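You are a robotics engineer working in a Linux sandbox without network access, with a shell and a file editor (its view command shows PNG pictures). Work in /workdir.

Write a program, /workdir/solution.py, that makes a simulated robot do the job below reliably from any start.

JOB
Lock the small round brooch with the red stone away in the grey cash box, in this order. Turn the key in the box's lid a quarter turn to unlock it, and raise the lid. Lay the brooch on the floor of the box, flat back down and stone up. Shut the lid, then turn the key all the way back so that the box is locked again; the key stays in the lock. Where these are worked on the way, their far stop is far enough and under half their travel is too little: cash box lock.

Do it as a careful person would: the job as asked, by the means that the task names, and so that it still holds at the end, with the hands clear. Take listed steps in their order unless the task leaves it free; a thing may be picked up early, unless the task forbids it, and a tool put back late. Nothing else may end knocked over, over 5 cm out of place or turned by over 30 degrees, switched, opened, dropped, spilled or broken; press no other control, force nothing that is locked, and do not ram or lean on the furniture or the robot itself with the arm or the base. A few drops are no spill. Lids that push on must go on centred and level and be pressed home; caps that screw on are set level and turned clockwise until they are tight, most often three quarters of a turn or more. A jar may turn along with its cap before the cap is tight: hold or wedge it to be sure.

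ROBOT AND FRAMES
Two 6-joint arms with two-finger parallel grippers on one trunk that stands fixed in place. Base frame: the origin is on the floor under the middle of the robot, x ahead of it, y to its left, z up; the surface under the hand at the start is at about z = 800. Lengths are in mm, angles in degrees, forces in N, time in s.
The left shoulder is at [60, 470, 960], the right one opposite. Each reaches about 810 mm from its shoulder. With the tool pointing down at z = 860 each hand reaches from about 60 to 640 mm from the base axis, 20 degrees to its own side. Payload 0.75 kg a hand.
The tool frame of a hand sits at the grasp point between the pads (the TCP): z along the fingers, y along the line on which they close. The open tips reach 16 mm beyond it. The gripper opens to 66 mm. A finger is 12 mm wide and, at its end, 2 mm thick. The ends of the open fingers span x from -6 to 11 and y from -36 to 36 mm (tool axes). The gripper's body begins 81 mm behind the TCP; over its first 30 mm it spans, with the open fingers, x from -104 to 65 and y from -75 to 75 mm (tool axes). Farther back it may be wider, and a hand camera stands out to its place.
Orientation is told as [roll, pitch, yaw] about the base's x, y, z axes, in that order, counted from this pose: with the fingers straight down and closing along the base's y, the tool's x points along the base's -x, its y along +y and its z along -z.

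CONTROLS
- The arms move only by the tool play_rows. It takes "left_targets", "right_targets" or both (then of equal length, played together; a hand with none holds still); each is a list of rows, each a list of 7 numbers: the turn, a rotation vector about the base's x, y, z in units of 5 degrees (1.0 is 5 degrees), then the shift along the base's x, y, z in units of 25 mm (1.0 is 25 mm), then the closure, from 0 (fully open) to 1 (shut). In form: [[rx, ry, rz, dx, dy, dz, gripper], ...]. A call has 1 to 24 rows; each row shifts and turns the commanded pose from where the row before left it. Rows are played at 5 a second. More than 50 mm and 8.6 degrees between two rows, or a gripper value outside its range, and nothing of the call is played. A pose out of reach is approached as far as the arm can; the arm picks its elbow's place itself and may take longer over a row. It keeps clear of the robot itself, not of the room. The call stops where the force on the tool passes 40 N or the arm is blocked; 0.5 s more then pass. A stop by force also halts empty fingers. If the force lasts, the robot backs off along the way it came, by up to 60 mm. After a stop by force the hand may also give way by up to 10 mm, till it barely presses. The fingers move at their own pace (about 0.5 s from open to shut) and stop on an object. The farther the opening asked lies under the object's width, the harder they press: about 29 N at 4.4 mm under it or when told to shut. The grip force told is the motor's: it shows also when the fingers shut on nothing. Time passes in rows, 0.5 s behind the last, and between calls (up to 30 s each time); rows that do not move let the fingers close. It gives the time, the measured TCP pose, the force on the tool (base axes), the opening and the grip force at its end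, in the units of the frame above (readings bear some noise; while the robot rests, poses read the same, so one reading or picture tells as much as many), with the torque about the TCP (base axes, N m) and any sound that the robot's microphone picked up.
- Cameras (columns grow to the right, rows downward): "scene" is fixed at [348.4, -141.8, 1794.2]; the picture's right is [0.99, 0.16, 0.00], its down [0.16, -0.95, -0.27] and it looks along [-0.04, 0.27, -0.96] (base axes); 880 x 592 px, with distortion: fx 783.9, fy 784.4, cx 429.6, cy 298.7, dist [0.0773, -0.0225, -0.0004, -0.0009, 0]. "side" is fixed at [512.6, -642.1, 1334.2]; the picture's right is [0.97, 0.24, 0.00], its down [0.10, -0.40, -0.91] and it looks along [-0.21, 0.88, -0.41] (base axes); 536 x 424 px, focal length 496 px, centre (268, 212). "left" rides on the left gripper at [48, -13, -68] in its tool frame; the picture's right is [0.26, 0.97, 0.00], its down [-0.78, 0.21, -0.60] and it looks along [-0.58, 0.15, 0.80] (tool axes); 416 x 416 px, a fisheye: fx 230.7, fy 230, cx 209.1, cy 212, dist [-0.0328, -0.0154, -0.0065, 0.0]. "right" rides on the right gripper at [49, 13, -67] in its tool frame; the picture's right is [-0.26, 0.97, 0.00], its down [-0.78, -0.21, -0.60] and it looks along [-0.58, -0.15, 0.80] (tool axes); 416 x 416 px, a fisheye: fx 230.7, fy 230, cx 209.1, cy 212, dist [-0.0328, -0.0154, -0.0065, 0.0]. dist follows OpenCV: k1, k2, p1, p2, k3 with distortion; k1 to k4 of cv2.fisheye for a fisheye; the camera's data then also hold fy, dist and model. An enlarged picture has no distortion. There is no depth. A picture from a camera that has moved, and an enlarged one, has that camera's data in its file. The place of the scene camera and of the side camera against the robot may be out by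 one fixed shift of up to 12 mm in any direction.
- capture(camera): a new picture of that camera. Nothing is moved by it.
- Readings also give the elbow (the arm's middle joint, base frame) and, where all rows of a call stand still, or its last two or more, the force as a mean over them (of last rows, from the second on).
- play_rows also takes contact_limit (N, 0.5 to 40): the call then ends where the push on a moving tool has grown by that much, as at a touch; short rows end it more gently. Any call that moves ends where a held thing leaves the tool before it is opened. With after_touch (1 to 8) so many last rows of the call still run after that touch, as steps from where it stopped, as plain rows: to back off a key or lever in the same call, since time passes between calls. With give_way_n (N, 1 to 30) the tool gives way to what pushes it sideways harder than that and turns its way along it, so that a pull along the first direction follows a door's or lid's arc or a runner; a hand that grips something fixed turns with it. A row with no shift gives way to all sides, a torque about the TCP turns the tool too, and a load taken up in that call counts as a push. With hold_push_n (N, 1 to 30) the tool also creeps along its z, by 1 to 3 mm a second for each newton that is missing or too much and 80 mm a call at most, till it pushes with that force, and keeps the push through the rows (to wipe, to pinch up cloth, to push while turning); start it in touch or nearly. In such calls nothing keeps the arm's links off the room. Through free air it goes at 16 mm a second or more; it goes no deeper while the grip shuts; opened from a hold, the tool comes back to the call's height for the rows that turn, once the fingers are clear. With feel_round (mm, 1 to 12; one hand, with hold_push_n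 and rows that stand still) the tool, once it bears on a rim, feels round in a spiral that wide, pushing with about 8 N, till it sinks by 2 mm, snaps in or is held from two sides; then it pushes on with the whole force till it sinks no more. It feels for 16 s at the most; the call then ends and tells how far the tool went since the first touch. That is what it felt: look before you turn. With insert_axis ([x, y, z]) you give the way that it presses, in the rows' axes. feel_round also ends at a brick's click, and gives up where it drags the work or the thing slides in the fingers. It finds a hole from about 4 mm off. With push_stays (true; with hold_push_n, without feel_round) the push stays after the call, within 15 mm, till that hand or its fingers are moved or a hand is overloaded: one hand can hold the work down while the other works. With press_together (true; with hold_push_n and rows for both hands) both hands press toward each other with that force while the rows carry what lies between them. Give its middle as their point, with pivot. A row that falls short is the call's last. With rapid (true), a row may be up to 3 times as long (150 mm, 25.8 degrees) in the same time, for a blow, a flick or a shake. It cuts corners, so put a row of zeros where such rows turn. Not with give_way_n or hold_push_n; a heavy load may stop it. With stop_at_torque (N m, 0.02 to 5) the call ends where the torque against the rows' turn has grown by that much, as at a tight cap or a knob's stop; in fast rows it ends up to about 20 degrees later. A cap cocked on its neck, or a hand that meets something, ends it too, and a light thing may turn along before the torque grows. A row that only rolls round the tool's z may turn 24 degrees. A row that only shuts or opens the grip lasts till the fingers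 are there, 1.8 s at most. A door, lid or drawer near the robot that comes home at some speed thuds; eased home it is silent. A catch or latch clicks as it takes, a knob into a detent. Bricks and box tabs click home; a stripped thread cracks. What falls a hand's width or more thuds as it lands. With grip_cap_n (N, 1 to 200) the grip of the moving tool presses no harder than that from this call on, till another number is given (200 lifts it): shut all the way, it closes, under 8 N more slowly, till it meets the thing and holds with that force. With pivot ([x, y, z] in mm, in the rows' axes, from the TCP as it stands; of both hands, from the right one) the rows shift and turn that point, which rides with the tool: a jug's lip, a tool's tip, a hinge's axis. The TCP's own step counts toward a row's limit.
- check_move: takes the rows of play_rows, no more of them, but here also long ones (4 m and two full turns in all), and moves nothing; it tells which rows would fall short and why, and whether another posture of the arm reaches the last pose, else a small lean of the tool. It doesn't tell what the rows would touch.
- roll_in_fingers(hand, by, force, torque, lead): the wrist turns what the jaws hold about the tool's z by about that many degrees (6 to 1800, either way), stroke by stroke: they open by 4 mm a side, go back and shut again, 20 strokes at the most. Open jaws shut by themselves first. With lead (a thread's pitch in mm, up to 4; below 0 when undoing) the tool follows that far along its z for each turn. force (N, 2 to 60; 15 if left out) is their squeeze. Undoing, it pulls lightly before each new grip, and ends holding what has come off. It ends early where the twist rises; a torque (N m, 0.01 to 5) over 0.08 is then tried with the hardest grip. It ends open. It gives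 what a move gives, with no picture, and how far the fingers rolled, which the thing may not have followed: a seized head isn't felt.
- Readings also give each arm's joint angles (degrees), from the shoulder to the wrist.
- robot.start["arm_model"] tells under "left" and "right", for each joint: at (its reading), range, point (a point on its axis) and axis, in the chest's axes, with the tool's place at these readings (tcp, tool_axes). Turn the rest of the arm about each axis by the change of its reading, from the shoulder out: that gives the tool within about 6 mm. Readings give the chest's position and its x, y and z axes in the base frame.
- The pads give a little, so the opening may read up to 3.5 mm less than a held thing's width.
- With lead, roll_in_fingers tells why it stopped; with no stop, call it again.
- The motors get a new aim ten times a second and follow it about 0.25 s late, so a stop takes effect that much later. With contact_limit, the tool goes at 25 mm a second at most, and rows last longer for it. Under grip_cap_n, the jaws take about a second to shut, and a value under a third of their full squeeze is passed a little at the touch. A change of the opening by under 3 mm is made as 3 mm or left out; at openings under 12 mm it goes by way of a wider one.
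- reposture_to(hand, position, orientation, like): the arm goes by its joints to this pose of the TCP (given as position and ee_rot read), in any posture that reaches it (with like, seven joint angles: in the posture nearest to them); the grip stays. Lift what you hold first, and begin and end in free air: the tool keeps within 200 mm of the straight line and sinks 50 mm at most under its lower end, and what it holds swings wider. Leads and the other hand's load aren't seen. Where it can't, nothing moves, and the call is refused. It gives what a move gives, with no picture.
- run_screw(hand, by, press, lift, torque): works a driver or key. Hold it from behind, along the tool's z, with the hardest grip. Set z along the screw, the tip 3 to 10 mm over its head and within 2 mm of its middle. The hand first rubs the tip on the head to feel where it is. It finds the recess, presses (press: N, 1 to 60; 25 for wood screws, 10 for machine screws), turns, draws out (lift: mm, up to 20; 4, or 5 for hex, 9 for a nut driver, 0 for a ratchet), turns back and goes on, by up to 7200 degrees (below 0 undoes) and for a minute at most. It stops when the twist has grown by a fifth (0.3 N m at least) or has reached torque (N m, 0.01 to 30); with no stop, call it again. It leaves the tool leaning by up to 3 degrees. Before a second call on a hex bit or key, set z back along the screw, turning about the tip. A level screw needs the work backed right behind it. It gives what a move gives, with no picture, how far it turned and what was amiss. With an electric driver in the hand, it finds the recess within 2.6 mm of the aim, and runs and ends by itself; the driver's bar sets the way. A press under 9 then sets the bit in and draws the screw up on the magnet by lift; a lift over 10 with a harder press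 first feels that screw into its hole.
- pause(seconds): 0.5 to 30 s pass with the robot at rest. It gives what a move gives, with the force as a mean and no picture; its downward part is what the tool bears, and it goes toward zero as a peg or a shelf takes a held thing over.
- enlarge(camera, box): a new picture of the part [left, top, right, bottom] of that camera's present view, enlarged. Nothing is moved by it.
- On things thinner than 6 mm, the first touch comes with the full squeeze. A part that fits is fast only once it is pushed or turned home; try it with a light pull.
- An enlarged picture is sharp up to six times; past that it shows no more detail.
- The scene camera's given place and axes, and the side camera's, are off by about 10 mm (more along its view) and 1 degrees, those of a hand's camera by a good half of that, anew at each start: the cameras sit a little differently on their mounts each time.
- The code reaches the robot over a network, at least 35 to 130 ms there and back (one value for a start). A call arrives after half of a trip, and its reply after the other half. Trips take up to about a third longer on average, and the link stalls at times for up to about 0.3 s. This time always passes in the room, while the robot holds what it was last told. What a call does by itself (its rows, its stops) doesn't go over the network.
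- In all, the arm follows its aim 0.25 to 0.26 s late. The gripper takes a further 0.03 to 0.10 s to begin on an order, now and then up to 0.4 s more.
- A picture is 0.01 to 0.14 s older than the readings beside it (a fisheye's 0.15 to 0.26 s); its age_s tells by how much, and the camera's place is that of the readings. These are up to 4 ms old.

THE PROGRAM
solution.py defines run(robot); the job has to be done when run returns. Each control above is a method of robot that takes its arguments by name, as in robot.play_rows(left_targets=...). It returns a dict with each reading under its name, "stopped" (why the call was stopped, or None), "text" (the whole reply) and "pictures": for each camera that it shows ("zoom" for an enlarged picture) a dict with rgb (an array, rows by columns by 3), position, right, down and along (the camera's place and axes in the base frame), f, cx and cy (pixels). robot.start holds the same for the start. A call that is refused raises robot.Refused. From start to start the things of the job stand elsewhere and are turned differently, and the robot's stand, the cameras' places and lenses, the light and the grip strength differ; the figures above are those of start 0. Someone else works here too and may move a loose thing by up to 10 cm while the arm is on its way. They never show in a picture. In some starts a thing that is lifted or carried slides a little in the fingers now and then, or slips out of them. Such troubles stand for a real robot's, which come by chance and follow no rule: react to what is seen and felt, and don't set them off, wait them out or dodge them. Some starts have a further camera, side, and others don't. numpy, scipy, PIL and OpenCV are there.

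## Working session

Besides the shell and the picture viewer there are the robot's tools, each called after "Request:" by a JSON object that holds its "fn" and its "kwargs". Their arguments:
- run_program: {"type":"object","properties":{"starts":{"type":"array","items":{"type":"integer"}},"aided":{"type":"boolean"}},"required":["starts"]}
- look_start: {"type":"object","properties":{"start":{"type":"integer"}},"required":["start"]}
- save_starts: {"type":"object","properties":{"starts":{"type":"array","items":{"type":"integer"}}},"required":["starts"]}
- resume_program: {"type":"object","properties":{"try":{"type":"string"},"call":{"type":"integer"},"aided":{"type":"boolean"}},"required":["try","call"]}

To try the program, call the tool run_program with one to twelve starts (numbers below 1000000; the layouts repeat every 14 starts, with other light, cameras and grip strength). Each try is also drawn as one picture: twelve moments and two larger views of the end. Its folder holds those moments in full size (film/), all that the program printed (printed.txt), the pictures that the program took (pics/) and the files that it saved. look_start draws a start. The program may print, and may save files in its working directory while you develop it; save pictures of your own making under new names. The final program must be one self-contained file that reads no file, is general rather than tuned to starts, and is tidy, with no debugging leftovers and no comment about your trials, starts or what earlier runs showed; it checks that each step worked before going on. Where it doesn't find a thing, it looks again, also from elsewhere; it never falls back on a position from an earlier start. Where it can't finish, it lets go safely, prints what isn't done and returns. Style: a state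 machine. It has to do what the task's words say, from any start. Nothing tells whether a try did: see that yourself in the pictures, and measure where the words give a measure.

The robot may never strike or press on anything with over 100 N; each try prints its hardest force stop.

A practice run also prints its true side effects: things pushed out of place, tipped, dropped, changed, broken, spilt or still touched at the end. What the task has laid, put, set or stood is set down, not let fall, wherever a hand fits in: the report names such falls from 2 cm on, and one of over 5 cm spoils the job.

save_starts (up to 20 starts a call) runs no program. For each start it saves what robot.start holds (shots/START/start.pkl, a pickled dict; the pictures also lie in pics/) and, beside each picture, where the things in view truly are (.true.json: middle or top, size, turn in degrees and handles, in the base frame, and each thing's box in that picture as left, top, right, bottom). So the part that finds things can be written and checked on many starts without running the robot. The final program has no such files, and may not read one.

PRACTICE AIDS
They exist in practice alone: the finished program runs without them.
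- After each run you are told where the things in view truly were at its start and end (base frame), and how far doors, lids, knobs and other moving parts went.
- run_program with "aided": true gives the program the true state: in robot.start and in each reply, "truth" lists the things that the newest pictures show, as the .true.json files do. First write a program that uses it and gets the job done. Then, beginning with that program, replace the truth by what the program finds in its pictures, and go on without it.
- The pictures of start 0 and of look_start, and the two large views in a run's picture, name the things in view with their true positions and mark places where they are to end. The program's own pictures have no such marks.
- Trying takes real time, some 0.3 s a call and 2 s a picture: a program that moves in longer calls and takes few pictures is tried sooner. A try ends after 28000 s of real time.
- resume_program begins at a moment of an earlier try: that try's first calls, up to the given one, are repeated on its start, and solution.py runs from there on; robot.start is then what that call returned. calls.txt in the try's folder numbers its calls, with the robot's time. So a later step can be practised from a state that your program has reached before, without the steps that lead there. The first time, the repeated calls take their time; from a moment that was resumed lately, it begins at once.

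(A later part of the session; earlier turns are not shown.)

View /workdir/dev/m.png

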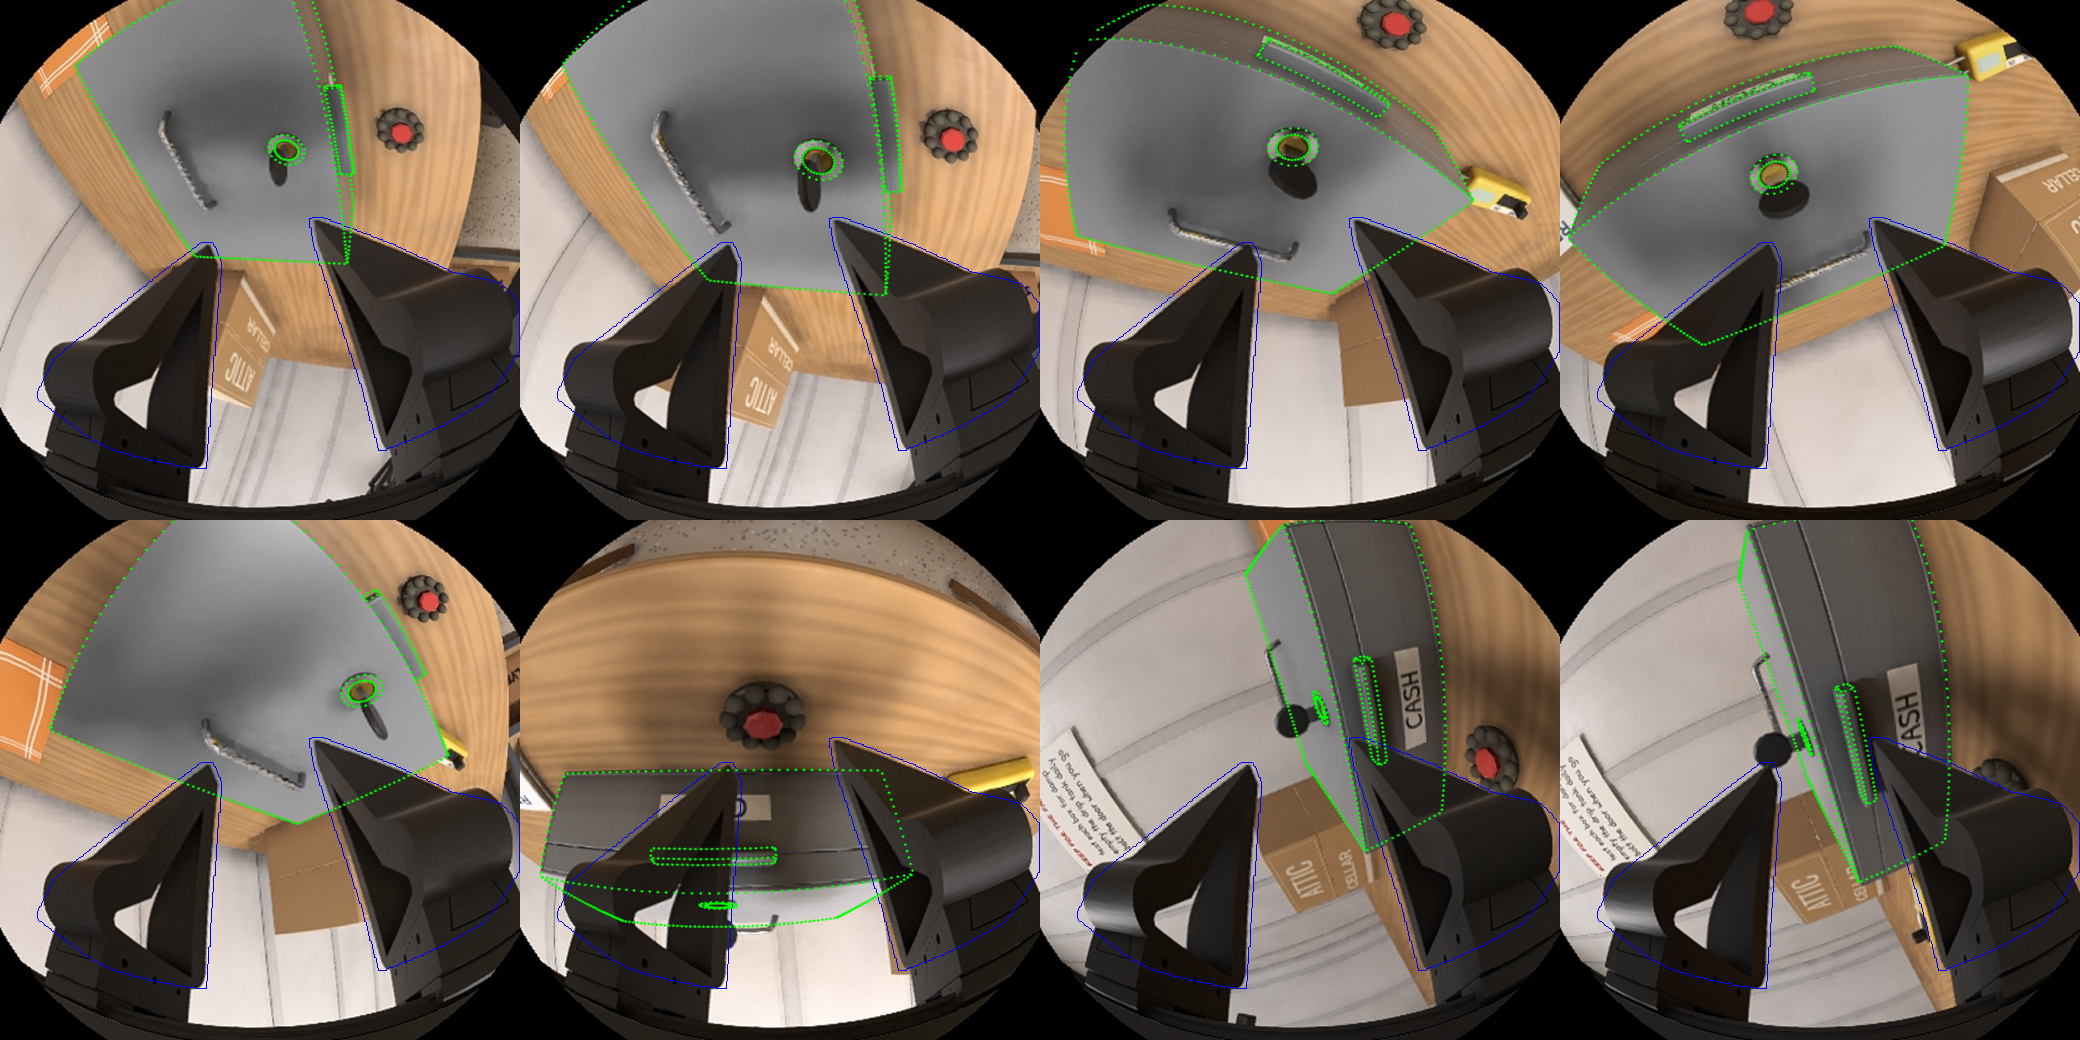

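```bash
cd /workdir && ls -la . src dev runs && cat src/00_head.py src/10_arm.py
```

```text
.:
total 44
drwxr-xr-x  8 agent agent  4096 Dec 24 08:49 .
drwxr-xr-x 22 root  root   4096 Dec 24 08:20 ..
drwxr-xr-x  2 agent agent  4096 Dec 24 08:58 dev
drwxr-xr-x  2 agent agent  4096 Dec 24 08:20 pics
drwxr-xr-x 16 agent agent  4096 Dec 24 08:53 runs
drwxr-xr-x 22 agent agent  4096 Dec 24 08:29 shots
-rw-r--r--  1 agent agent 11673 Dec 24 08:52 solution.py
drwxr-xr-x  2 agent agent  4096 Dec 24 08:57 src
drwxr-xr-x  3 agent agent  4096 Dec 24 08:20 start0

dev:
total 41728
drwxr-xr-x 2 agent agent     4096 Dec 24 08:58 .
drwxr-xr-x 8 agent agent     4096 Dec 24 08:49 ..
-rw-r--r-- 1 agent agent 28207595 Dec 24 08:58 D.pkl
-rw-r--r-- 1 agent agent     4539 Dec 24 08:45 base.py
-rw-r--r-- 1 agent agent     1071 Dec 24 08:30 e1.py
-rw-r--r-- 1 agent agent     1208 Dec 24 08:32 e2.py
-rw-r--r-- 1 agent agent     1094 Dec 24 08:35 e3.py
-rw-r--r-- 1 agent agent     1073 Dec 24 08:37 e4.py
-rw-r--r-- 1 agent agent      876 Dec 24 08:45 e5.py
-rw-r--r-- 1 agent agent     1674 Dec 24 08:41 e6.py
-rw-r--r-- 1 agent agent      302 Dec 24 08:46 e7.py
-rw-r--r-- 1 agent agent     2244 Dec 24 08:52 e8.py
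-rw-r--r-- 1 agent agent      745 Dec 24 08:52 log.py
-rw-r--r-- 1 agent agent  2726728 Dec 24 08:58 m.png
-rw-r--r-- 1 agent agent      585 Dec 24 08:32 mont.py
-rw-r--r-- 1 agent agent     1076 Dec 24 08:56 off.py
-rw-r--r-- 1 agent agent  3705829 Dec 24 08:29 scenes_a.png
-rw-r--r-- 1 agent agent  4064407 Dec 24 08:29 scenes_b.png
-rw-r--r-- 1 agent agent  3932406 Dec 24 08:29 scenes_c.png
-rw-r--r-- 1 agent agent      672 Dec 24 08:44 t1.py
-rw-r--r-- 1 agent agent      407 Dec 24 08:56 t2.py
-rw-r--r-- 1 agent agent     2850 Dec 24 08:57 t3.py
-rw-r--r-- 1 agent agent     1307 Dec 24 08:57 t4.py
-rw-r--r-- 1 agent agent      773 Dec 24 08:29 truths.py

runs:
total 64
drwxr-xr-x 16 agent agent 4096 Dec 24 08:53 .
drwxr-xr-x  8 agent agent 4096 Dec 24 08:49 ..
drwxr-xr-x  4 agent agent 4096 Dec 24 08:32 002_start0
drwxr-xr-x  4 agent agent 4096 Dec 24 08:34 003_start0
drwxr-xr-x  4 agent agent 4096 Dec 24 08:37 004_start0
drwxr-xr-x  4 agent agent 4096 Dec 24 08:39 005_start0
drwxr-xr-x  4 agent agent 4096 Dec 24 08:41 006_start0
drwxr-xr-x  4 agent agent 4096 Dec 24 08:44 007_start0
drwxr-xr-x  4 agent agent 4096 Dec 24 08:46 008_start0
drwxr-xr-x  3 agent agent 4096 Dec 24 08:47 009_start0
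drwxr-xr-x  4 agent agent 4096 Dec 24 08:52 010_start1
drwxr-xr-x  4 agent agent 4096 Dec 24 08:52 010_start10
drwxr-xr-x  4 agent agent 4096 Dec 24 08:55 011_start11
drwxr-xr-x  4 agent agent 4096 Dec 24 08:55 011_start2
drwxr-xr-x  4 agent agent 4096 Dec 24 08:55 011_start4
drwxr-xr-x  4 agent agent 4096 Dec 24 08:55 011_start6

src:
total 36
drwxr-xr-x 2 agent agent 4096 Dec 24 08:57 .
drwxr-xr-x 8 agent agent 4096 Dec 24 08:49 ..
-rw-r--r-- 1 agent agent 2119 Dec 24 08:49 00_head.py
-rw-r--r-- 1 agent agent 6565 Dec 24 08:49 10_arm.py
-rw-r--r-- 1 agent agent 2572 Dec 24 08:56 20_camera.py
-rw-r--r-- 1 agent agent 4002 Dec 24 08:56 22_edges.py
-rw-r--r-- 1 agent agent 2714 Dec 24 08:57 24_fingers.py
-rw-r--r-- 1 agent agent 3227 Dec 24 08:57 26_box.py
"""Lock the brooch away in the cash box: unlock, raise the lid, lay the brooch in, shut, lock.

Lengths are in mm and angles in degrees. A pose is a 4x4 matrix. The box frame has its
origin on the table under the middle of the box, x toward the hinge and z up.
"""
import cv2
import numpy as np
from scipy.spatial.transform import Rotation


# ---------------------------------------------------------------- geometry

def vec(*values):
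    return np.array(values, float)


def unit(v):
    return v / np.linalg.norm(v, axis=-1, keepdims=True)


def turn(rotation_vector):
    return Rotation.from_rotvec(np.asarray(rotation_vector, float), degrees=True).as_matrix()


def rotvec(matrix):
    return Rotation.from_matrix(matrix).as_rotvec(degrees=True)


def pose(position=(0, 0, 0), axes=np.eye(3)):
    result = np.eye(4)
    result[:3, :3], result[:3, 3] = axes, position
    return result


def inverse(frame):
    return pose(-frame[:3, :3].T @ frame[:3, 3], frame[:3, :3].T)


def apply(frame, points):
    return np.asarray(points, float) @ frame[:3, :3].T + frame[:3, 3]


def shifted(frame, shift):
    return pose(frame[:3, 3] + shift, frame[:3, :3])


def difference(to, start):
    """The shift and the turn (six numbers, outer axes) that lead from one pose to another."""
    return np.r_[to[:3, 3] - start[:3, 3], rotvec(to[:3, :3] @ start[:3, :3].T)]


def nudged(frame, change):
    return pose(frame[:3, 3] + change[:3], turn(change[3:6]) @ frame[:3, :3])


def between(start, to, mm, degrees):
    """Evenly spaced poses after `start` up to `to`, at most so far apart."""
    change = difference(to, start)
    count = int(max(np.linalg.norm(change[:3]) / mm, np.linalg.norm(change[3:]) / degrees)) + 1
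    return [nudged(start, change * (i + 1) / count) for i in range(count)]


FINGERS_DOWN = np.diag([-1.0, 1.0, -1.0])


def aim(heading, dip, spin=0.0):
    """Tool axes with the fingers pointing along `heading`, `dip` below the level."""
    return turn([0, 0, heading]) @ turn([0, dip - 90, 0]) @ FINGERS_DOWN @ turn([0, 0, spin])


class Setback(Exception):
    """A step did not work out."""


# ---------------------------------------------------------------- arms

FULL_OPENING = 66.0
TIP = 16.0                  # the fingertips lie this far beyond the TCP
STRAIGHTEST_ELBOW = 29.5    # the controller does not stretch the arm further
FRICTION_LAG = vec(0.14, 1.1, 0.5, 0.15, 0.3, 0.4)   # first guess of how far each joint trails


class Chain:
    """Kinematics of one arm, from the model that the robot supplies."""

    def __init__(self, model, chest):
        self.used = [i for i, (low, high) in enumerate(model["range"]) if high > low]
        self.at = np.array(model["at"])[self.used]
        self.range = np.array(model["range"])[self.used]
        self.points = apply(chest, model["point"])[self.used]
        self.axes = unit(np.array(model["axis"])[self.used]) @ chest[:3, :3].T
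        self.tool = chest @ pose(model["tcp"], turn(rotvec(np.array(model["tool_axes"]).T)))
        self.shoulder = self.points[1]

    def forward(self, joints):
        """The tool's pose and its Jacobian (per degree)."""
        frame, points, axes = np.eye(4), [], []
        turns = turn(self.axes * (joints - self.at)[:, None])
        for point, axis, rotation in zip(self.points, self.axes, turns):
            points.append(apply(frame, point))
            axes.append(frame[:3, :3] @ axis)
            frame = frame @ pose(point - rotation @ point, rotation)
        tool = frame @ self.tool
        return tool, np.hstack([np.radians(np.cross(axes, tool[:3, 3] - points)), axes]).T

    def solve(self, target, joints):
        """The joint angles nearest to `joints` that give the pose, or come closest to it."""
        weight = vec(1, 1, 1, 3, 3, 3)
        low, high = self.range.T.copy()
        low[2] = STRAIGHTEST_ELBOW - 10
        for _ in range(40):
            tool, jacobian = self.forward(joints)
            jacobian = jacobian * weight[:, None]
            step = np.linalg.solve(jacobian.T @ jacobian + 0.01 * np.eye(6),
                                   jacobian.T @ (difference(target, tool) * weight))
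            size = np.abs(step).max()
            joints = np.clip(joints + step * 20 / max(size, 20), low, high)
            if size < 0.01:
                break
        return joints


class Arm:
    """One arm, moved in the frame of its own readings.

    Friction lets each joint stop short of its command, so the command leads each joint
    in the way that it is going, by the lag last seen in that direction.
    """

    def __init__(self, robot, side):
        self.robot, self.side = robot, side
        self.sign = 1.0 if side == "left" else -1.0
        chest = pose(robot.start["chest position"], np.array(robot.start["chest axes"]).T)
        self.chain = Chain(robot.start["arm_model"][side], chest)
        self.lead_up, self.lead_down = FRICTION_LAG.copy(), -FRICTION_LAG
        self.note(robot.start)
        self.asked_opening = self.opening
        self.command, self.command_joints = self.read, self.joints

    def note(self, reply):
        self.reply = reply
        angles = Rotation.from_euler("xyz", reply[self.side + "_ee_rot"], degrees=True)
        self.read = pose(reply[self.side + "_position"], angles.as_matrix() @ FINGERS_DOWN)
        self.joints = self.chain.solve(self.read, np.array(reply[self.side + "_joint angles"])[self.chain.used])
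        self.opening = reply[self.side + "_opening"]
        self.squeeze = reply[self.side + "_grasp_force"]
        self.force = np.array(reply[self.side + "_wrist_force"])
        self.torque = np.array(reply[self.side + "_wrist_torque"])

    def reposture(self, target, like):
        """Go to a pose by the joints. This also makes the commanded pose known."""
        angles = Rotation.from_matrix(target[:3, :3] @ FINGERS_DOWN).as_euler("xyz", degrees=True)
        seven = np.zeros(7)
        seven[self.chain.used] = like
        self.note(self.robot.reposture_to(hand=self.side, position=target[:3, 3].tolist(),
                                          orientation=angles.tolist(), like=seven.tolist()))
        self.command = self.read if self.reply["stopped"] else target
        self.command_joints = self.chain.solve(self.command, self.joints)

    def play(self, commands, openings=None, **options):
        """Send joint commands as rows. Returns why the robot stopped early, or None."""
        if openings is None:
            openings = [self.asked_opening] * len(commands)
        rows = []
        for joints, opening in zip(commands, openings):
            joints = np.clip(joints, self.chain.range[:, 0] + 3, self.chain.range[:, 1] - 3)
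            joints[2] = max(joints[2], STRAIGHTEST_ELBOW)
            for command in between(self.command, self.chain.forward(joints)[0], 45, 8):
                change = difference(command, self.command)
                rows.append([*(change[3:] / 5).tolist(), *(change[:3] / 25).tolist(),
                             float(np.clip(1 - opening / FULL_OPENING, 0, 1))])
                self.command = command
            self.command_joints, self.asked_opening = joints, opening
        for first in range(0, len(rows), 24):
            self.note(self.robot.play_rows(**{self.side + "_targets": rows[first:first + 24]}, **options))
            if self.reply["stopped"]:
                self.command, self.command_joints = self.read, self.joints
                return self.reply["stopped"]
        return None

    def follow(self, poses, openings=None, **options):
        """Go through closely spaced poses, one a row."""
        joints = anchor = self.joints
        lead = self.command_joints - self.joints
        way = np.zeros(6)
        commands = []
        for target in poses:
            joints = self.chain.solve(target, joints)
            moving = np.abs(joints - anchor) > 0.05
            way = np.where(moving, np.sign(joints - anchor), way)
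            anchor = np.where(moving, joints, anchor)
            commands.append(joints + np.select([way > 0, way < 0], [self.lead_up, self.lead_down], lead))
        self.way = way
        return self.play(commands, openings, **options)

    def learn_lag(self):
        """After a move through free air: remember how far each joint stayed behind."""
        lead = np.clip(self.command_joints - self.joints, -2.5 * FRICTION_LAG - 0.3, 2.5 * FRICTION_LAG + 0.3)
        self.lead_up = np.where(self.way > 0, lead, self.lead_up)
        self.lead_down = np.where(self.way < 0, lead, self.lead_down)

    def set_opening(self, opening, **options):
        return self.play([self.command_joints] * 2, [opening] * 2, **options)
```

```bash
cd /workdir && cat src/20_camera.py src/22_edges.py src/24_fingers.py src/26_box.py
```

```text
# ---------------------------------------------------------------- pictures

class Picture:
    """A camera's picture with its lens. `frame` is the camera's pose as the robot tells it."""

    def __init__(self, data):
        self.rgb = np.asarray(data["rgb"], np.float32)
        self.frame = pose(data["position"], turn(rotvec(np.array([data["right"], data["down"], data["along"]]).T)))
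        self.focal = vec(data["f"], data.get("fy", data["f"]))
        self.centre = vec(data["cx"], data["cy"]) - 0.5
        self.fisheye = data.get("model") == "fisheye"
        self.dist = np.array(data.get("dist", np.zeros(5)), float)
        self.size = vec(*self.rgb.shape[1::-1])
        logs = np.log(cv2.GaussianBlur(self.rgb, (0, 0), 0.8) + 8)
        self.light = logs.mean(axis=2)
        self.warmth = logs[..., 0] - logs[..., 2]
        self.redness = logs[..., 0] - logs[..., 1]

    def project(self, points):
        """Pixels of points given in the camera's axes; NaN where the lens can't show them."""
        points = np.asarray(points, float)
        across = np.maximum(np.linalg.norm(points[..., :2], axis=-1), 1e-9)
        angle = np.arctan2(across, points[..., 2])
        k = self.dist
        if self.fisheye:
            radius = angle * np.polyval([k[3], k[2], k[1], k[0], 1], angle ** 2)
        else:
            radius = np.tan(angle) * np.polyval([k[4], k[1], k[0], 1], np.tan(angle) ** 2)
        radius = np.where(angle < (1.2 if self.fisheye else 1.0), radius, np.nan)
        return self.centre + self.focal * points[..., :2] * (radius / across)[..., None]

    def rays(self, pixels):
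        """Unit directions of pixels in the camera's axes."""
        flat = ((np.asarray(pixels, float) - self.centre) / self.focal).reshape(-1, 1, 2)
        undistort = cv2.fisheye.undistortPoints if self.fisheye else cv2.undistortPoints
        flat = undistort(flat, np.eye(3), self.dist).reshape(np.shape(pixels))
        return unit(np.concatenate([flat, np.ones_like(flat[..., :1])], axis=-1))

    def shows(self, pixels, margin=2):
        inside = ((pixels >= margin) & (pixels <= self.size - 1 - margin)).all(axis=-1)
        if self.fisheye:
            inside &= np.linalg.norm(pixels - self.centre, axis=-1) < 0.96 * self.focal[0] - margin
        return inside


def sample(image, pixels):
    flat = np.nan_to_num(pixels, nan=-9).astype(np.float32).reshape(-1, pixels.shape[-2], 2)
    values = cv2.remap(image, flat, None, cv2.INTER_LINEAR, borderMode=cv2.BORDER_REPLICATE)
    return values.reshape(pixels.shape[:-1] + image.shape[2:])


def strokes(start, end, spacing):
    """Short pieces (n, 2, 3) along a straight edge: a point, and one a little further on."""
    start, end = np.asarray(start, float), np.asarray(end, float)
    count = max(2, round(np.linalg.norm(end - start) / spacing))
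    points = start + np.outer((np.arange(count) + 0.5) / count, end - start)
    return np.stack([points, points + 0.3 * unit(end - start)], axis=1)


def ring_strokes(frame, radius, count):
    """The same along a circle about the z of `frame`."""
    angles = np.linspace(0, 2 * np.pi, count, endpoint=False)[:, None] + [0, 0.02]
    return apply(frame, radius * np.stack([np.cos(angles), np.sin(angles), 0 * angles], axis=-1))


def stroke_pixels(picture, pieces):
    """Where pieces of edge lie in the picture, and their normals there."""
    ends = picture.project(pieces)
    along = unit(ends[..., 1, :] - ends[..., 0, :] + 1e-9)
    return ends[..., 0, :], along[..., ::-1] * [1, -1]


def edge_strength(picture, pixels, normals, offsets):
    """How sharply light and colour change across each piece, at these offsets from it."""
    spots = pixels[:, None] + offsets[:, None] * normals[:, None]
    along = normals[:, None, ::-1] * [1, -1]
    before, after = (sum(sample(picture.rgb, spots + side * normals[:, None] + slide * along)
                         for slide in (-1.5, 0, 1.5)) / 3 for side in (-1.2, 1.2))
    mean, change = (before + after) / 2, after - before
    light = change.mean(axis=2) / (mean.mean(axis=2) + 15)
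    colour = (change - light[..., None] * mean) / (mean.mean(axis=2, keepdims=True) + 15)
    return np.hypot(light, 2 * (colour[..., 0] - colour[..., 2]))


def match_edges(picture, pixels, normals, reach):
    """For each piece, the offset of the likeliest edge within `reach` pixels, and its strength."""
    offsets = np.arange(-reach - 1, reach + 1.01, 0.5)
    strength = edge_strength(picture, pixels, normals, offsets)
    before, middle, after = strength[:, :-2], strength[:, 1:-1], strength[:, 2:]
    peaks = np.where((middle >= before) & (middle > after), middle, 0)
    best = np.argmax(np.minimum(peaks, 0.35) * np.exp(-(offsets[1:-1] / reach) ** 2), axis=1)
    at = np.arange(len(pixels)), best
    fine = 0.25 * (after[at] - before[at]) / (2 * middle[at] - before[at] - after[at] + 1e-6)
    return offsets[1:-1][best] + np.clip(fine, -0.5, 0.5), peaks[at]


def fit_edges(picture, place, state, spread, reaches, hidden=None):
    """Adjust `state` until the edge pieces `place(state)` lie on edges of the picture.

    `spread` is how far each number of the state is expected to lie from zero.
    Returns the state, and for each piece whether it is in view and whether it lies on an edge.
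    """
    state = np.array(state, float)
    for reach in reaches:
        pixels, normals = stroke_pixels(picture, place(state))
        seen = picture.shows(pixels, 4) & np.isfinite(normals).all(axis=1)
        if hidden is not None:
            seen &= sample(hidden, pixels) == 0
        if seen.sum() < 4:
            return state, seen, np.zeros_like(seen)
        pixels, normals = pixels[seen], normals[seen]
        offsets, strength = match_edges(picture, pixels, normals, reach)
        slopes = np.nan_to_num([((picture.project(place(state + 0.01 * step)[seen, 0]) - pixels) * normals).sum(axis=1)
                                for step in np.eye(len(state))]).T / 0.01
        trust = np.clip((strength - 0.04) / 0.12, 0, 1)
        step = np.zeros(len(state))
        for tolerance in np.geomspace(reach, max(reach / 6, 0.7), 6):
            weights = trust / (1 + ((offsets - slopes @ step) / tolerance) ** 2) ** 2 / (1 + tolerance) ** 2
            step = np.linalg.solve(slopes.T * weights @ slopes + np.diag(spread ** -2.0),
                                   slopes.T @ (weights * offsets) - state / spread ** 2)
        state += step
    found = seen.copy()
    found[seen] = (np.abs(offsets - slopes @ step) < 1.2) & (strength > 0.07)
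    return state, seen, found


# ---------------------------------------------------------------- the hand in its own camera

# Places on a finger: tool x, distance outward from the gap, tool z.
FINGER_OUTLINE = [((12.1, 18.2, -20), (4.75, 2.15, 16), 3.0), ((4, 0.1, 16), (-4, 0.1, 16), 1.3),
                  ((-4.75, 0.1, 16), (-18.1, 3.9, -20), 3.0), ((-18.1, 3.9, -20), (-28.1, 6.7, -48), 3.0)]
FINGER_WEDGE = [(x * side, out, z) for side in (-1, 1)
                for x, out, z in [(5, 0, 16), (5, 2.2, 16), (15, 25, -36), (24, 5.5, -36)]]
FINGER_ROOT = [(x * side, out, z) for side in (-1, 1)
               for x, out, z in [(24, 5.5, -36), (15, 25, -36), (16, 34, -44), (16, 36, -56), (28, 7, -56)]]


def on_finger(places, side, opening):
    return (np.array(places, float) + [0, opening / 2, 0]) * [1, side, 1]


def finger_strokes(opening):
    """The fingers' outline, directed so that the pictured normals point outward."""
    return np.concatenate([strokes(*on_finger([start, end], side, opening)[::-side], spacing)
                           for side in (-1, 1) for start, end, spacing in FINGER_OUTLINE])


def finger_mask(picture, mount, opening):
    mask = np.zeros(picture.light.shape, np.uint8)
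    for side in (-1, 1):
        for part in (FINGER_WEDGE, FINGER_ROOT):
            corners = on_finger(part, side, opening)
            points = corners[:, None, None] + np.linspace(0, 1, 9)[:, None] * (corners - corners[:, None])[:, :, None]
            pixels = picture.project(apply(inverse(mount), points.reshape(-1, 3)))
            pixels = pixels[np.isfinite(pixels[:, 0])].round().astype(np.int32)
            if len(pixels) > 2:
                cv2.fillConvexPoly(mask, cv2.convexHull(pixels), 1)
    return cv2.dilate(mask, np.ones((7, 7), np.uint8)).astype(np.float32)


def find_mount(picture, told, opening):
    """Where the camera truly sits on the hand, from the outline of the dark fingers; or None."""
    outline = apply(inverse(told), finger_strokes(opening))
    sideways = np.arange(-13, 13.1)
    shifts = np.stack(np.meshgrid(sideways, sideways, np.arange(-28, 28.1, 2)), axis=-1).reshape(-1, 3)
    normals = stroke_pixels(picture, outline[::2])[1]
    pixels = picture.project(outline[::2, 0] - shifts[:, None])
    contrast = sample(picture.light, pixels + 2.5 * normals) - sample(picture.light, pixels - 2.5 * normals)
    state = np.r_[shifts[np.argmax(np.clip(contrast, -0.3, 0.7).mean(axis=1))], 0, 0, 0]
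    state, seen, found = fit_edges(picture, lambda s: apply(inverse(nudged(np.eye(4), s)), outline),
                                   state, vec(5, 5, 10, 0.3, 0.3, 0.3), (6, 4, 3, 2))
    return told @ nudged(np.eye(4), state) if found.sum() > 0.75 * max(seen.sum(), 60) else None


# ---------------------------------------------------------------- the cash box

BODY = vec(-85, -125, 0), vec(85, 125, 60)
LID = vec(-85, -125, 61), vec(85, 125, 85)
TAB = vec(-95, -35, 62), vec(-85, 35, 68)
HINGE = vec(87, 0, 61)
LOCK = vec(-55, 0, 86.5)
BARREL_RADIUS, COLLAR_RADIUS = 8.0, 12.0
BOW = vec(-55, 0, 105)      # middle of the key's round grip
BOW_RADIUS, BOW_THICKNESS = 12.0, 4.0
BOX_FLOOR = 4.0
LID_OPEN = 100.0


def lid_frame(angle):
    """Takes places on the shut lid to where they are with the lid raised by `angle`."""
    rotation = turn([0, angle, 0])
    return pose(HINGE - rotation @ HINGE, rotation)


def cuboid_strokes(low, high, spacing):
    corners = np.array([[(low, high)[i >> axis & 1][axis] for axis in range(3)] for i in range(8)])
    return np.concatenate([strokes(corners[i], corners[i | 1 << axis], spacing)
                           for i in range(8) for axis in range(3) if not i >> axis & 1])


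def behind(points, eye, low, high):
    """Which points a cuboid hides from the eye."""
    way = points - eye + 1e-9
    near, far = np.sort([(low + 0.3 - eye) / way, (high - 0.3 - eye) / way], axis=0)
    return np.maximum(near.max(axis=-1), 0) < np.minimum(far.min(axis=-1), 1)


def hidden_by_box(points, eye, angle):
    to_lid = inverse(lid_frame(angle))
    on_lid = apply(to_lid, points), apply(to_lid, eye)
    return behind(points, eye, *BODY) | behind(*on_lid, *LID) | behind(*on_lid, *TAB)


def box_strokes(eye, angle):
    """The edges that show from `eye`: those of the body, and those of the lid as if it were shut."""
    body = cuboid_strokes(*BODY, 6)
    lid = np.concatenate([cuboid_strokes(*LID, 5), cuboid_strokes(*TAB, 3),
                          ring_strokes(pose(LOCK), BARREL_RADIUS, 30), ring_strokes(pose(LOCK), COLLAR_RADIUS, 20)])
    if angle < 2:
        body = body[body[:, 0, 2] < BODY[1][2]]
        lid = lid[lid[:, 0, 2] > LID[0][2]]
    return (body[~hidden_by_box(body[:, 0], eye, angle)],
            lid[~hidden_by_box(apply(lid_frame(angle), lid[:, 0]), eye, angle)])


def fit_box(picture, camera, angle, spread, hidden=None, reach=16, start=np.zeros(7)):
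    """Refine the camera's pose in the box frame, and the lid's angle.

    Returns them with the number of edge pieces found and their share of those in view.
    """
    state = start
    for reaches in ((reach, reach * 0.7, reach * 0.45), (5, 3, 2)):
        body, lid = box_strokes(nudged(camera, state)[:3, 3], angle + state[6])

        def place(s):
            return apply(inverse(nudged(camera, s)), np.concatenate([body, apply(lid_frame(angle + s[6]), lid)]))

        state, seen, found = fit_edges(picture, place, state, spread, reaches, hidden)
    return nudged(camera, state), angle + state[6], found.sum(), found.sum() / max(seen.sum(), 1)


def search_box(picture, camera, angle, spread, hidden=None, tries=12):
    """The best of several fits, begun at scattered poses round the expected one."""
    scatter = np.random.default_rng(0).normal(size=(tries, 7)) * spread
    scatter[:2] = 0
    fits = [fit_box(picture, camera, angle, spread, hidden, 18 if i else 7, start) for i, start in enumerate(scatter)]
    return max(fits, key=lambda fit: fit[2] * fit[3])
```

```bash
cd /workdir && cat dev/log.py dev/off.py dev/e8.py dev/t4.py dev/mont.py dev/truths.py
```

```text
import pickle
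np.set_printoptions(precision=1, suppress=True, linewidth=200)
LOG = []
def keep(tag, r, **kw):
    LOG.append((tag, dict(r, **kw))); return r
def dump(): pickle.dump(LOG, open('log.pkl', 'wb'))
def thing(r, name):
    for t in r.get('truth') or []:
        if t['name'] == name and 'centre' in t: return t
def f2(v): return ' '.join('%5.2f' % x for x in v)
def f1(v): return ' '.join('%5.1f' % x for x in v)
def tr(r):
    t = lambda n: thing(r, n) or {}
    return "| lock %s lid %s key %s box %s %s" % (t("cash box lock").get("now"), t("cash box lid").get("now"), t("cash box key").get("yaw"), t("cash box").get("centre"), t("cash box").get("yaw"))
_out = open('dbg.txt', 'w')
def dbg(*a):
    print(*a, file=_out, flush=True)
import glob, pickle, sys, time
for f in sorted(glob.glob('/workdir/src/[0-4]*.py')): exec(open(f).read())
np.set_printoptions(precision=1, suppress=True, linewidth=200)
def f2(v): return ' '.join('%5.2f' % x for x in v)
def f1(v): return ' '.join('%5.1f' % x for x in v)
def thing(r, name):
    for t in r.get('truth') or []:
        if t['name'] == name and 'centre' in t: return t
def load(run): return pickle.load(open(f'/workdir/runs/{run}/log.pkl','rb'))
def pic(r): return Picture(list(r['pictures'].values())[0])
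def tile(ims, cols, out='/workdir/dev/m.png'):
    ims=list(ims)
    while len(ims)%cols: ims.append(np.zeros_like(ims[0]))
    cv2.imwrite(out, np.vstack([np.hstack(ims[i:i+cols]) for i in range(0,len(ims),cols)])[...,::-1])
def big(P,k=2,gamma=1):
    return cv2.resize((255*(P.rgb/255)**gamma).astype(np.uint8),None,fx=k,fy=k,interpolation=cv2.INTER_CUBIC)
def dots(im,px,col,k=2,r=1):
    for p in np.reshape(px,(-1,2)):
        if np.isfinite(p).all(): cv2.circle(im,(int(((p[0]+.5)*k-.5)*16),int(((p[1]+.5)*k-.5)*16)),int(r*16),col,-1,cv2.LINE_AA,4)
def run(robot):
    c = vec(*thing(robot.start, 'cash box')['centre']) - [0, 0, 30]; br = vec(*thing(robot.start, 'brooch')['centre'])
    arms = {s: Arm(robot, s) for s in ('left', 'right')}
    for A in arms.values():
        T = pose([340, A.sign * 400, 1080], aim(0, 90)); A.reposture(T, A.chain.solve(T, A.joints))
        dbg(A.side, 'rep', f2(A.command_joints - A.joints), A.reply['clock'])
        for o in (66, 15, 40):
            A.set_opening(o); keep('cal', robot.capture(camera=A.side), side=A.side, read=A.read, opening=A.opening, q=A.joints)
    keep('scene', robot.capture(camera='scene'))
    A = arms['left' if c[1] > 0 else 'right']; s = A.sign
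    def go(tag, p, R, pic=True):
        T = pose(c + p, R)
        for i in range(4 if pic else 1):
            ps = between(A.read, T, 25, 7)
            st = A.follow(ps + [T]); e = difference(A.read, T)
            dbg(tag, i, 'e', f1(e), 'lead', ' '.join('%s%5.2f' % ('-0+'[int(w) + 1], x) for w, x in zip(A.way, A.command_joints - A.joints)), 'F', f1(A.force), st or '', [k for k in A.reply if 'reach' in k], f1(A.joints) if i == 0 else '')
            if not st: A.learn_lag()
            if np.linalg.norm(e[:3]) < 0.7: break
        if pic: keep(tag, robot.capture(camera=A.side), side=A.side, read=A.read, opening=A.opening, q=A.joints, box=c, way=A.way)
    out = unit((c + [-55, 0, 0] - A.chain.shoulder) * [1, 1, 0]); lean = turn(np.cross(out, [0, 0, 1]) * 25)
    go('hi', vec(-55, 0, 190) - 30 * out, lean @ aim(90, 90))
    for y in (90, 45, 0): go('key%d' % y, vec(-55, 0, 152), lean @ aim(y, 90))
    go('mid', vec(-20, s * 50, 150), aim(-s * 60, 65))
    go('brooch', br - c + [-20, 0, 130], aim(-s * 20, 70), False)
    go('brooch', br - c + [-20, 0, 60], aim(-s * 20, 70))
    go('x', vec(-160, s * 25, 170), aim(0, 50, s * 45), False)
    go('tab', vec(-150, s * 25, 120), aim(0, 17, s * 90))
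    go('tab', vec(-130, s * 25, 90), aim(0, 17, s * 90))
    go('x', vec(-130, s * 25, 190), aim(0, 40, s * 90), False)
    go('a45', vec(-30, s * 40, 190), aim(-s * 10, 50, s * 90))
    go('a70', vec(40, s * 90, 210), aim(-s * 50, 40, s * 30))
    go('a100', vec(115, s * 100, 210), aim(-s * 60, 22, 0))
    keep('side', robot.capture(camera='scene'))
    dump()
exec(open('dev/off.py').read())
ims=[]; D=[]
def show(P,cam,ang,mask=None,k=1.25):
    im=big(P,k)
    if mask is not None:
        c,_=cv2.findContours(cv2.resize(mask,im.shape[1::-1]).astype(np.uint8),1,2); cv2.drawContours(im,c,-1,(0,0,255))
    b,l=box_strokes(cam[:3,3],ang); dots(im,P.project(apply(inverse(cam),np.concatenate([b,apply(lid_frame(ang),l)])[:,0])),(0,255,0),k,.7)
    return im
for run in ['010_start10','010_start1','011_start2','011_start4','011_start6','011_start11']:
    L=load(run); side=L[-2][1]['side']
    Ms=[]
    for t,r in L:
        if r.get('side')==side and t in('cal','hi','a100'):
            P=pic(r); M=find_mount(P,inverse(r['read'])@P.frame,r['opening']); Ms.append(M)
    print(run,[None if M is None else apply(inverse(M),[0,0,10]) for M in Ms])
    for t,r in L[7:-3]:
        P=pic(r); B=pose(r['box']); cam=inverse(B)@r['read']@M; mask=finger_mask(P,M,r['opening'])
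        t0=time.time(); c,a,n,sh=search_box(P,cam,0,vec(8,8,8,3,3,3,.01),mask); 
        true=B@c@inverse(M); d=difference(true,r['read'])
        print('  %-7s'%t,n,'%.2f'%sh,f1(d),' q',f1(r['q']))
        D.append((run,t,P,c,mask,r,true))
        if run in sys.argv[1:]: ims.append(show(P,c,0,mask))
pickle.dump([(a,b,d,r,tr) for a,b,P,d,m,r,tr in D],open('dev/D.pkl','wb'))
tile(ims[:8],4)
import sys
from PIL import Image, ImageDraw
# usage: mont.py out cols height files...
out,cols,h=sys.argv[1],int(sys.argv[2]),int(sys.argv[3])
ims=[]
for f in sys.argv[4:]:
    im=Image.open(f).convert('RGB'); im=im.resize((int(im.width*h/im.height),h),Image.LANCZOS)
    ImageDraw.Draw(im).text((3,3),'/'.join([f.split('/')[1] if f.startswith('runs') else '',f.split('/')[-1][:-4]]),fill='yellow'); ims.append(im)
w=max(i.width for i in ims); rows=(len(ims)+cols-1)//cols
W=Image.new('RGB',(w*cols,h*rows))
for i,im in enumerate(ims): W.paste(im,((i%cols)*w,(i//cols)*h))
W.save(out)
import json,glob,pickle,sys
for s in map(int,sys.argv[1:]):
    th={}
    for f in sorted(glob.glob(f'shots/{s}/pics/*.true.json')):
        for t in json.load(open(f))['things']:
            th[(t['name'],tuple(t['centre']))]=t
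    st=pickle.load(open(f'shots/{s}/start.pkl','rb'))
    print('==',s,list(st['pictures']),st['left_position'],st['right_position'],st['chest position'],st['pictures']['scene']['position'],st['pictures']['scene']['rgb'].shape)
    for (n,c),t in sorted(th.items()):
        if n.startswith('cash') or n=='brooch':
            print('  ',n,c,t.get('size',''),t.get('yaw',''),t.get('handles',''),t.get('axis',''),t.get('pivot',''),t.get('shut_open',''))
    print('   others',[(n,c) for (n,c) in th if not(n.startswith('cash') or n=='brooch')])
```

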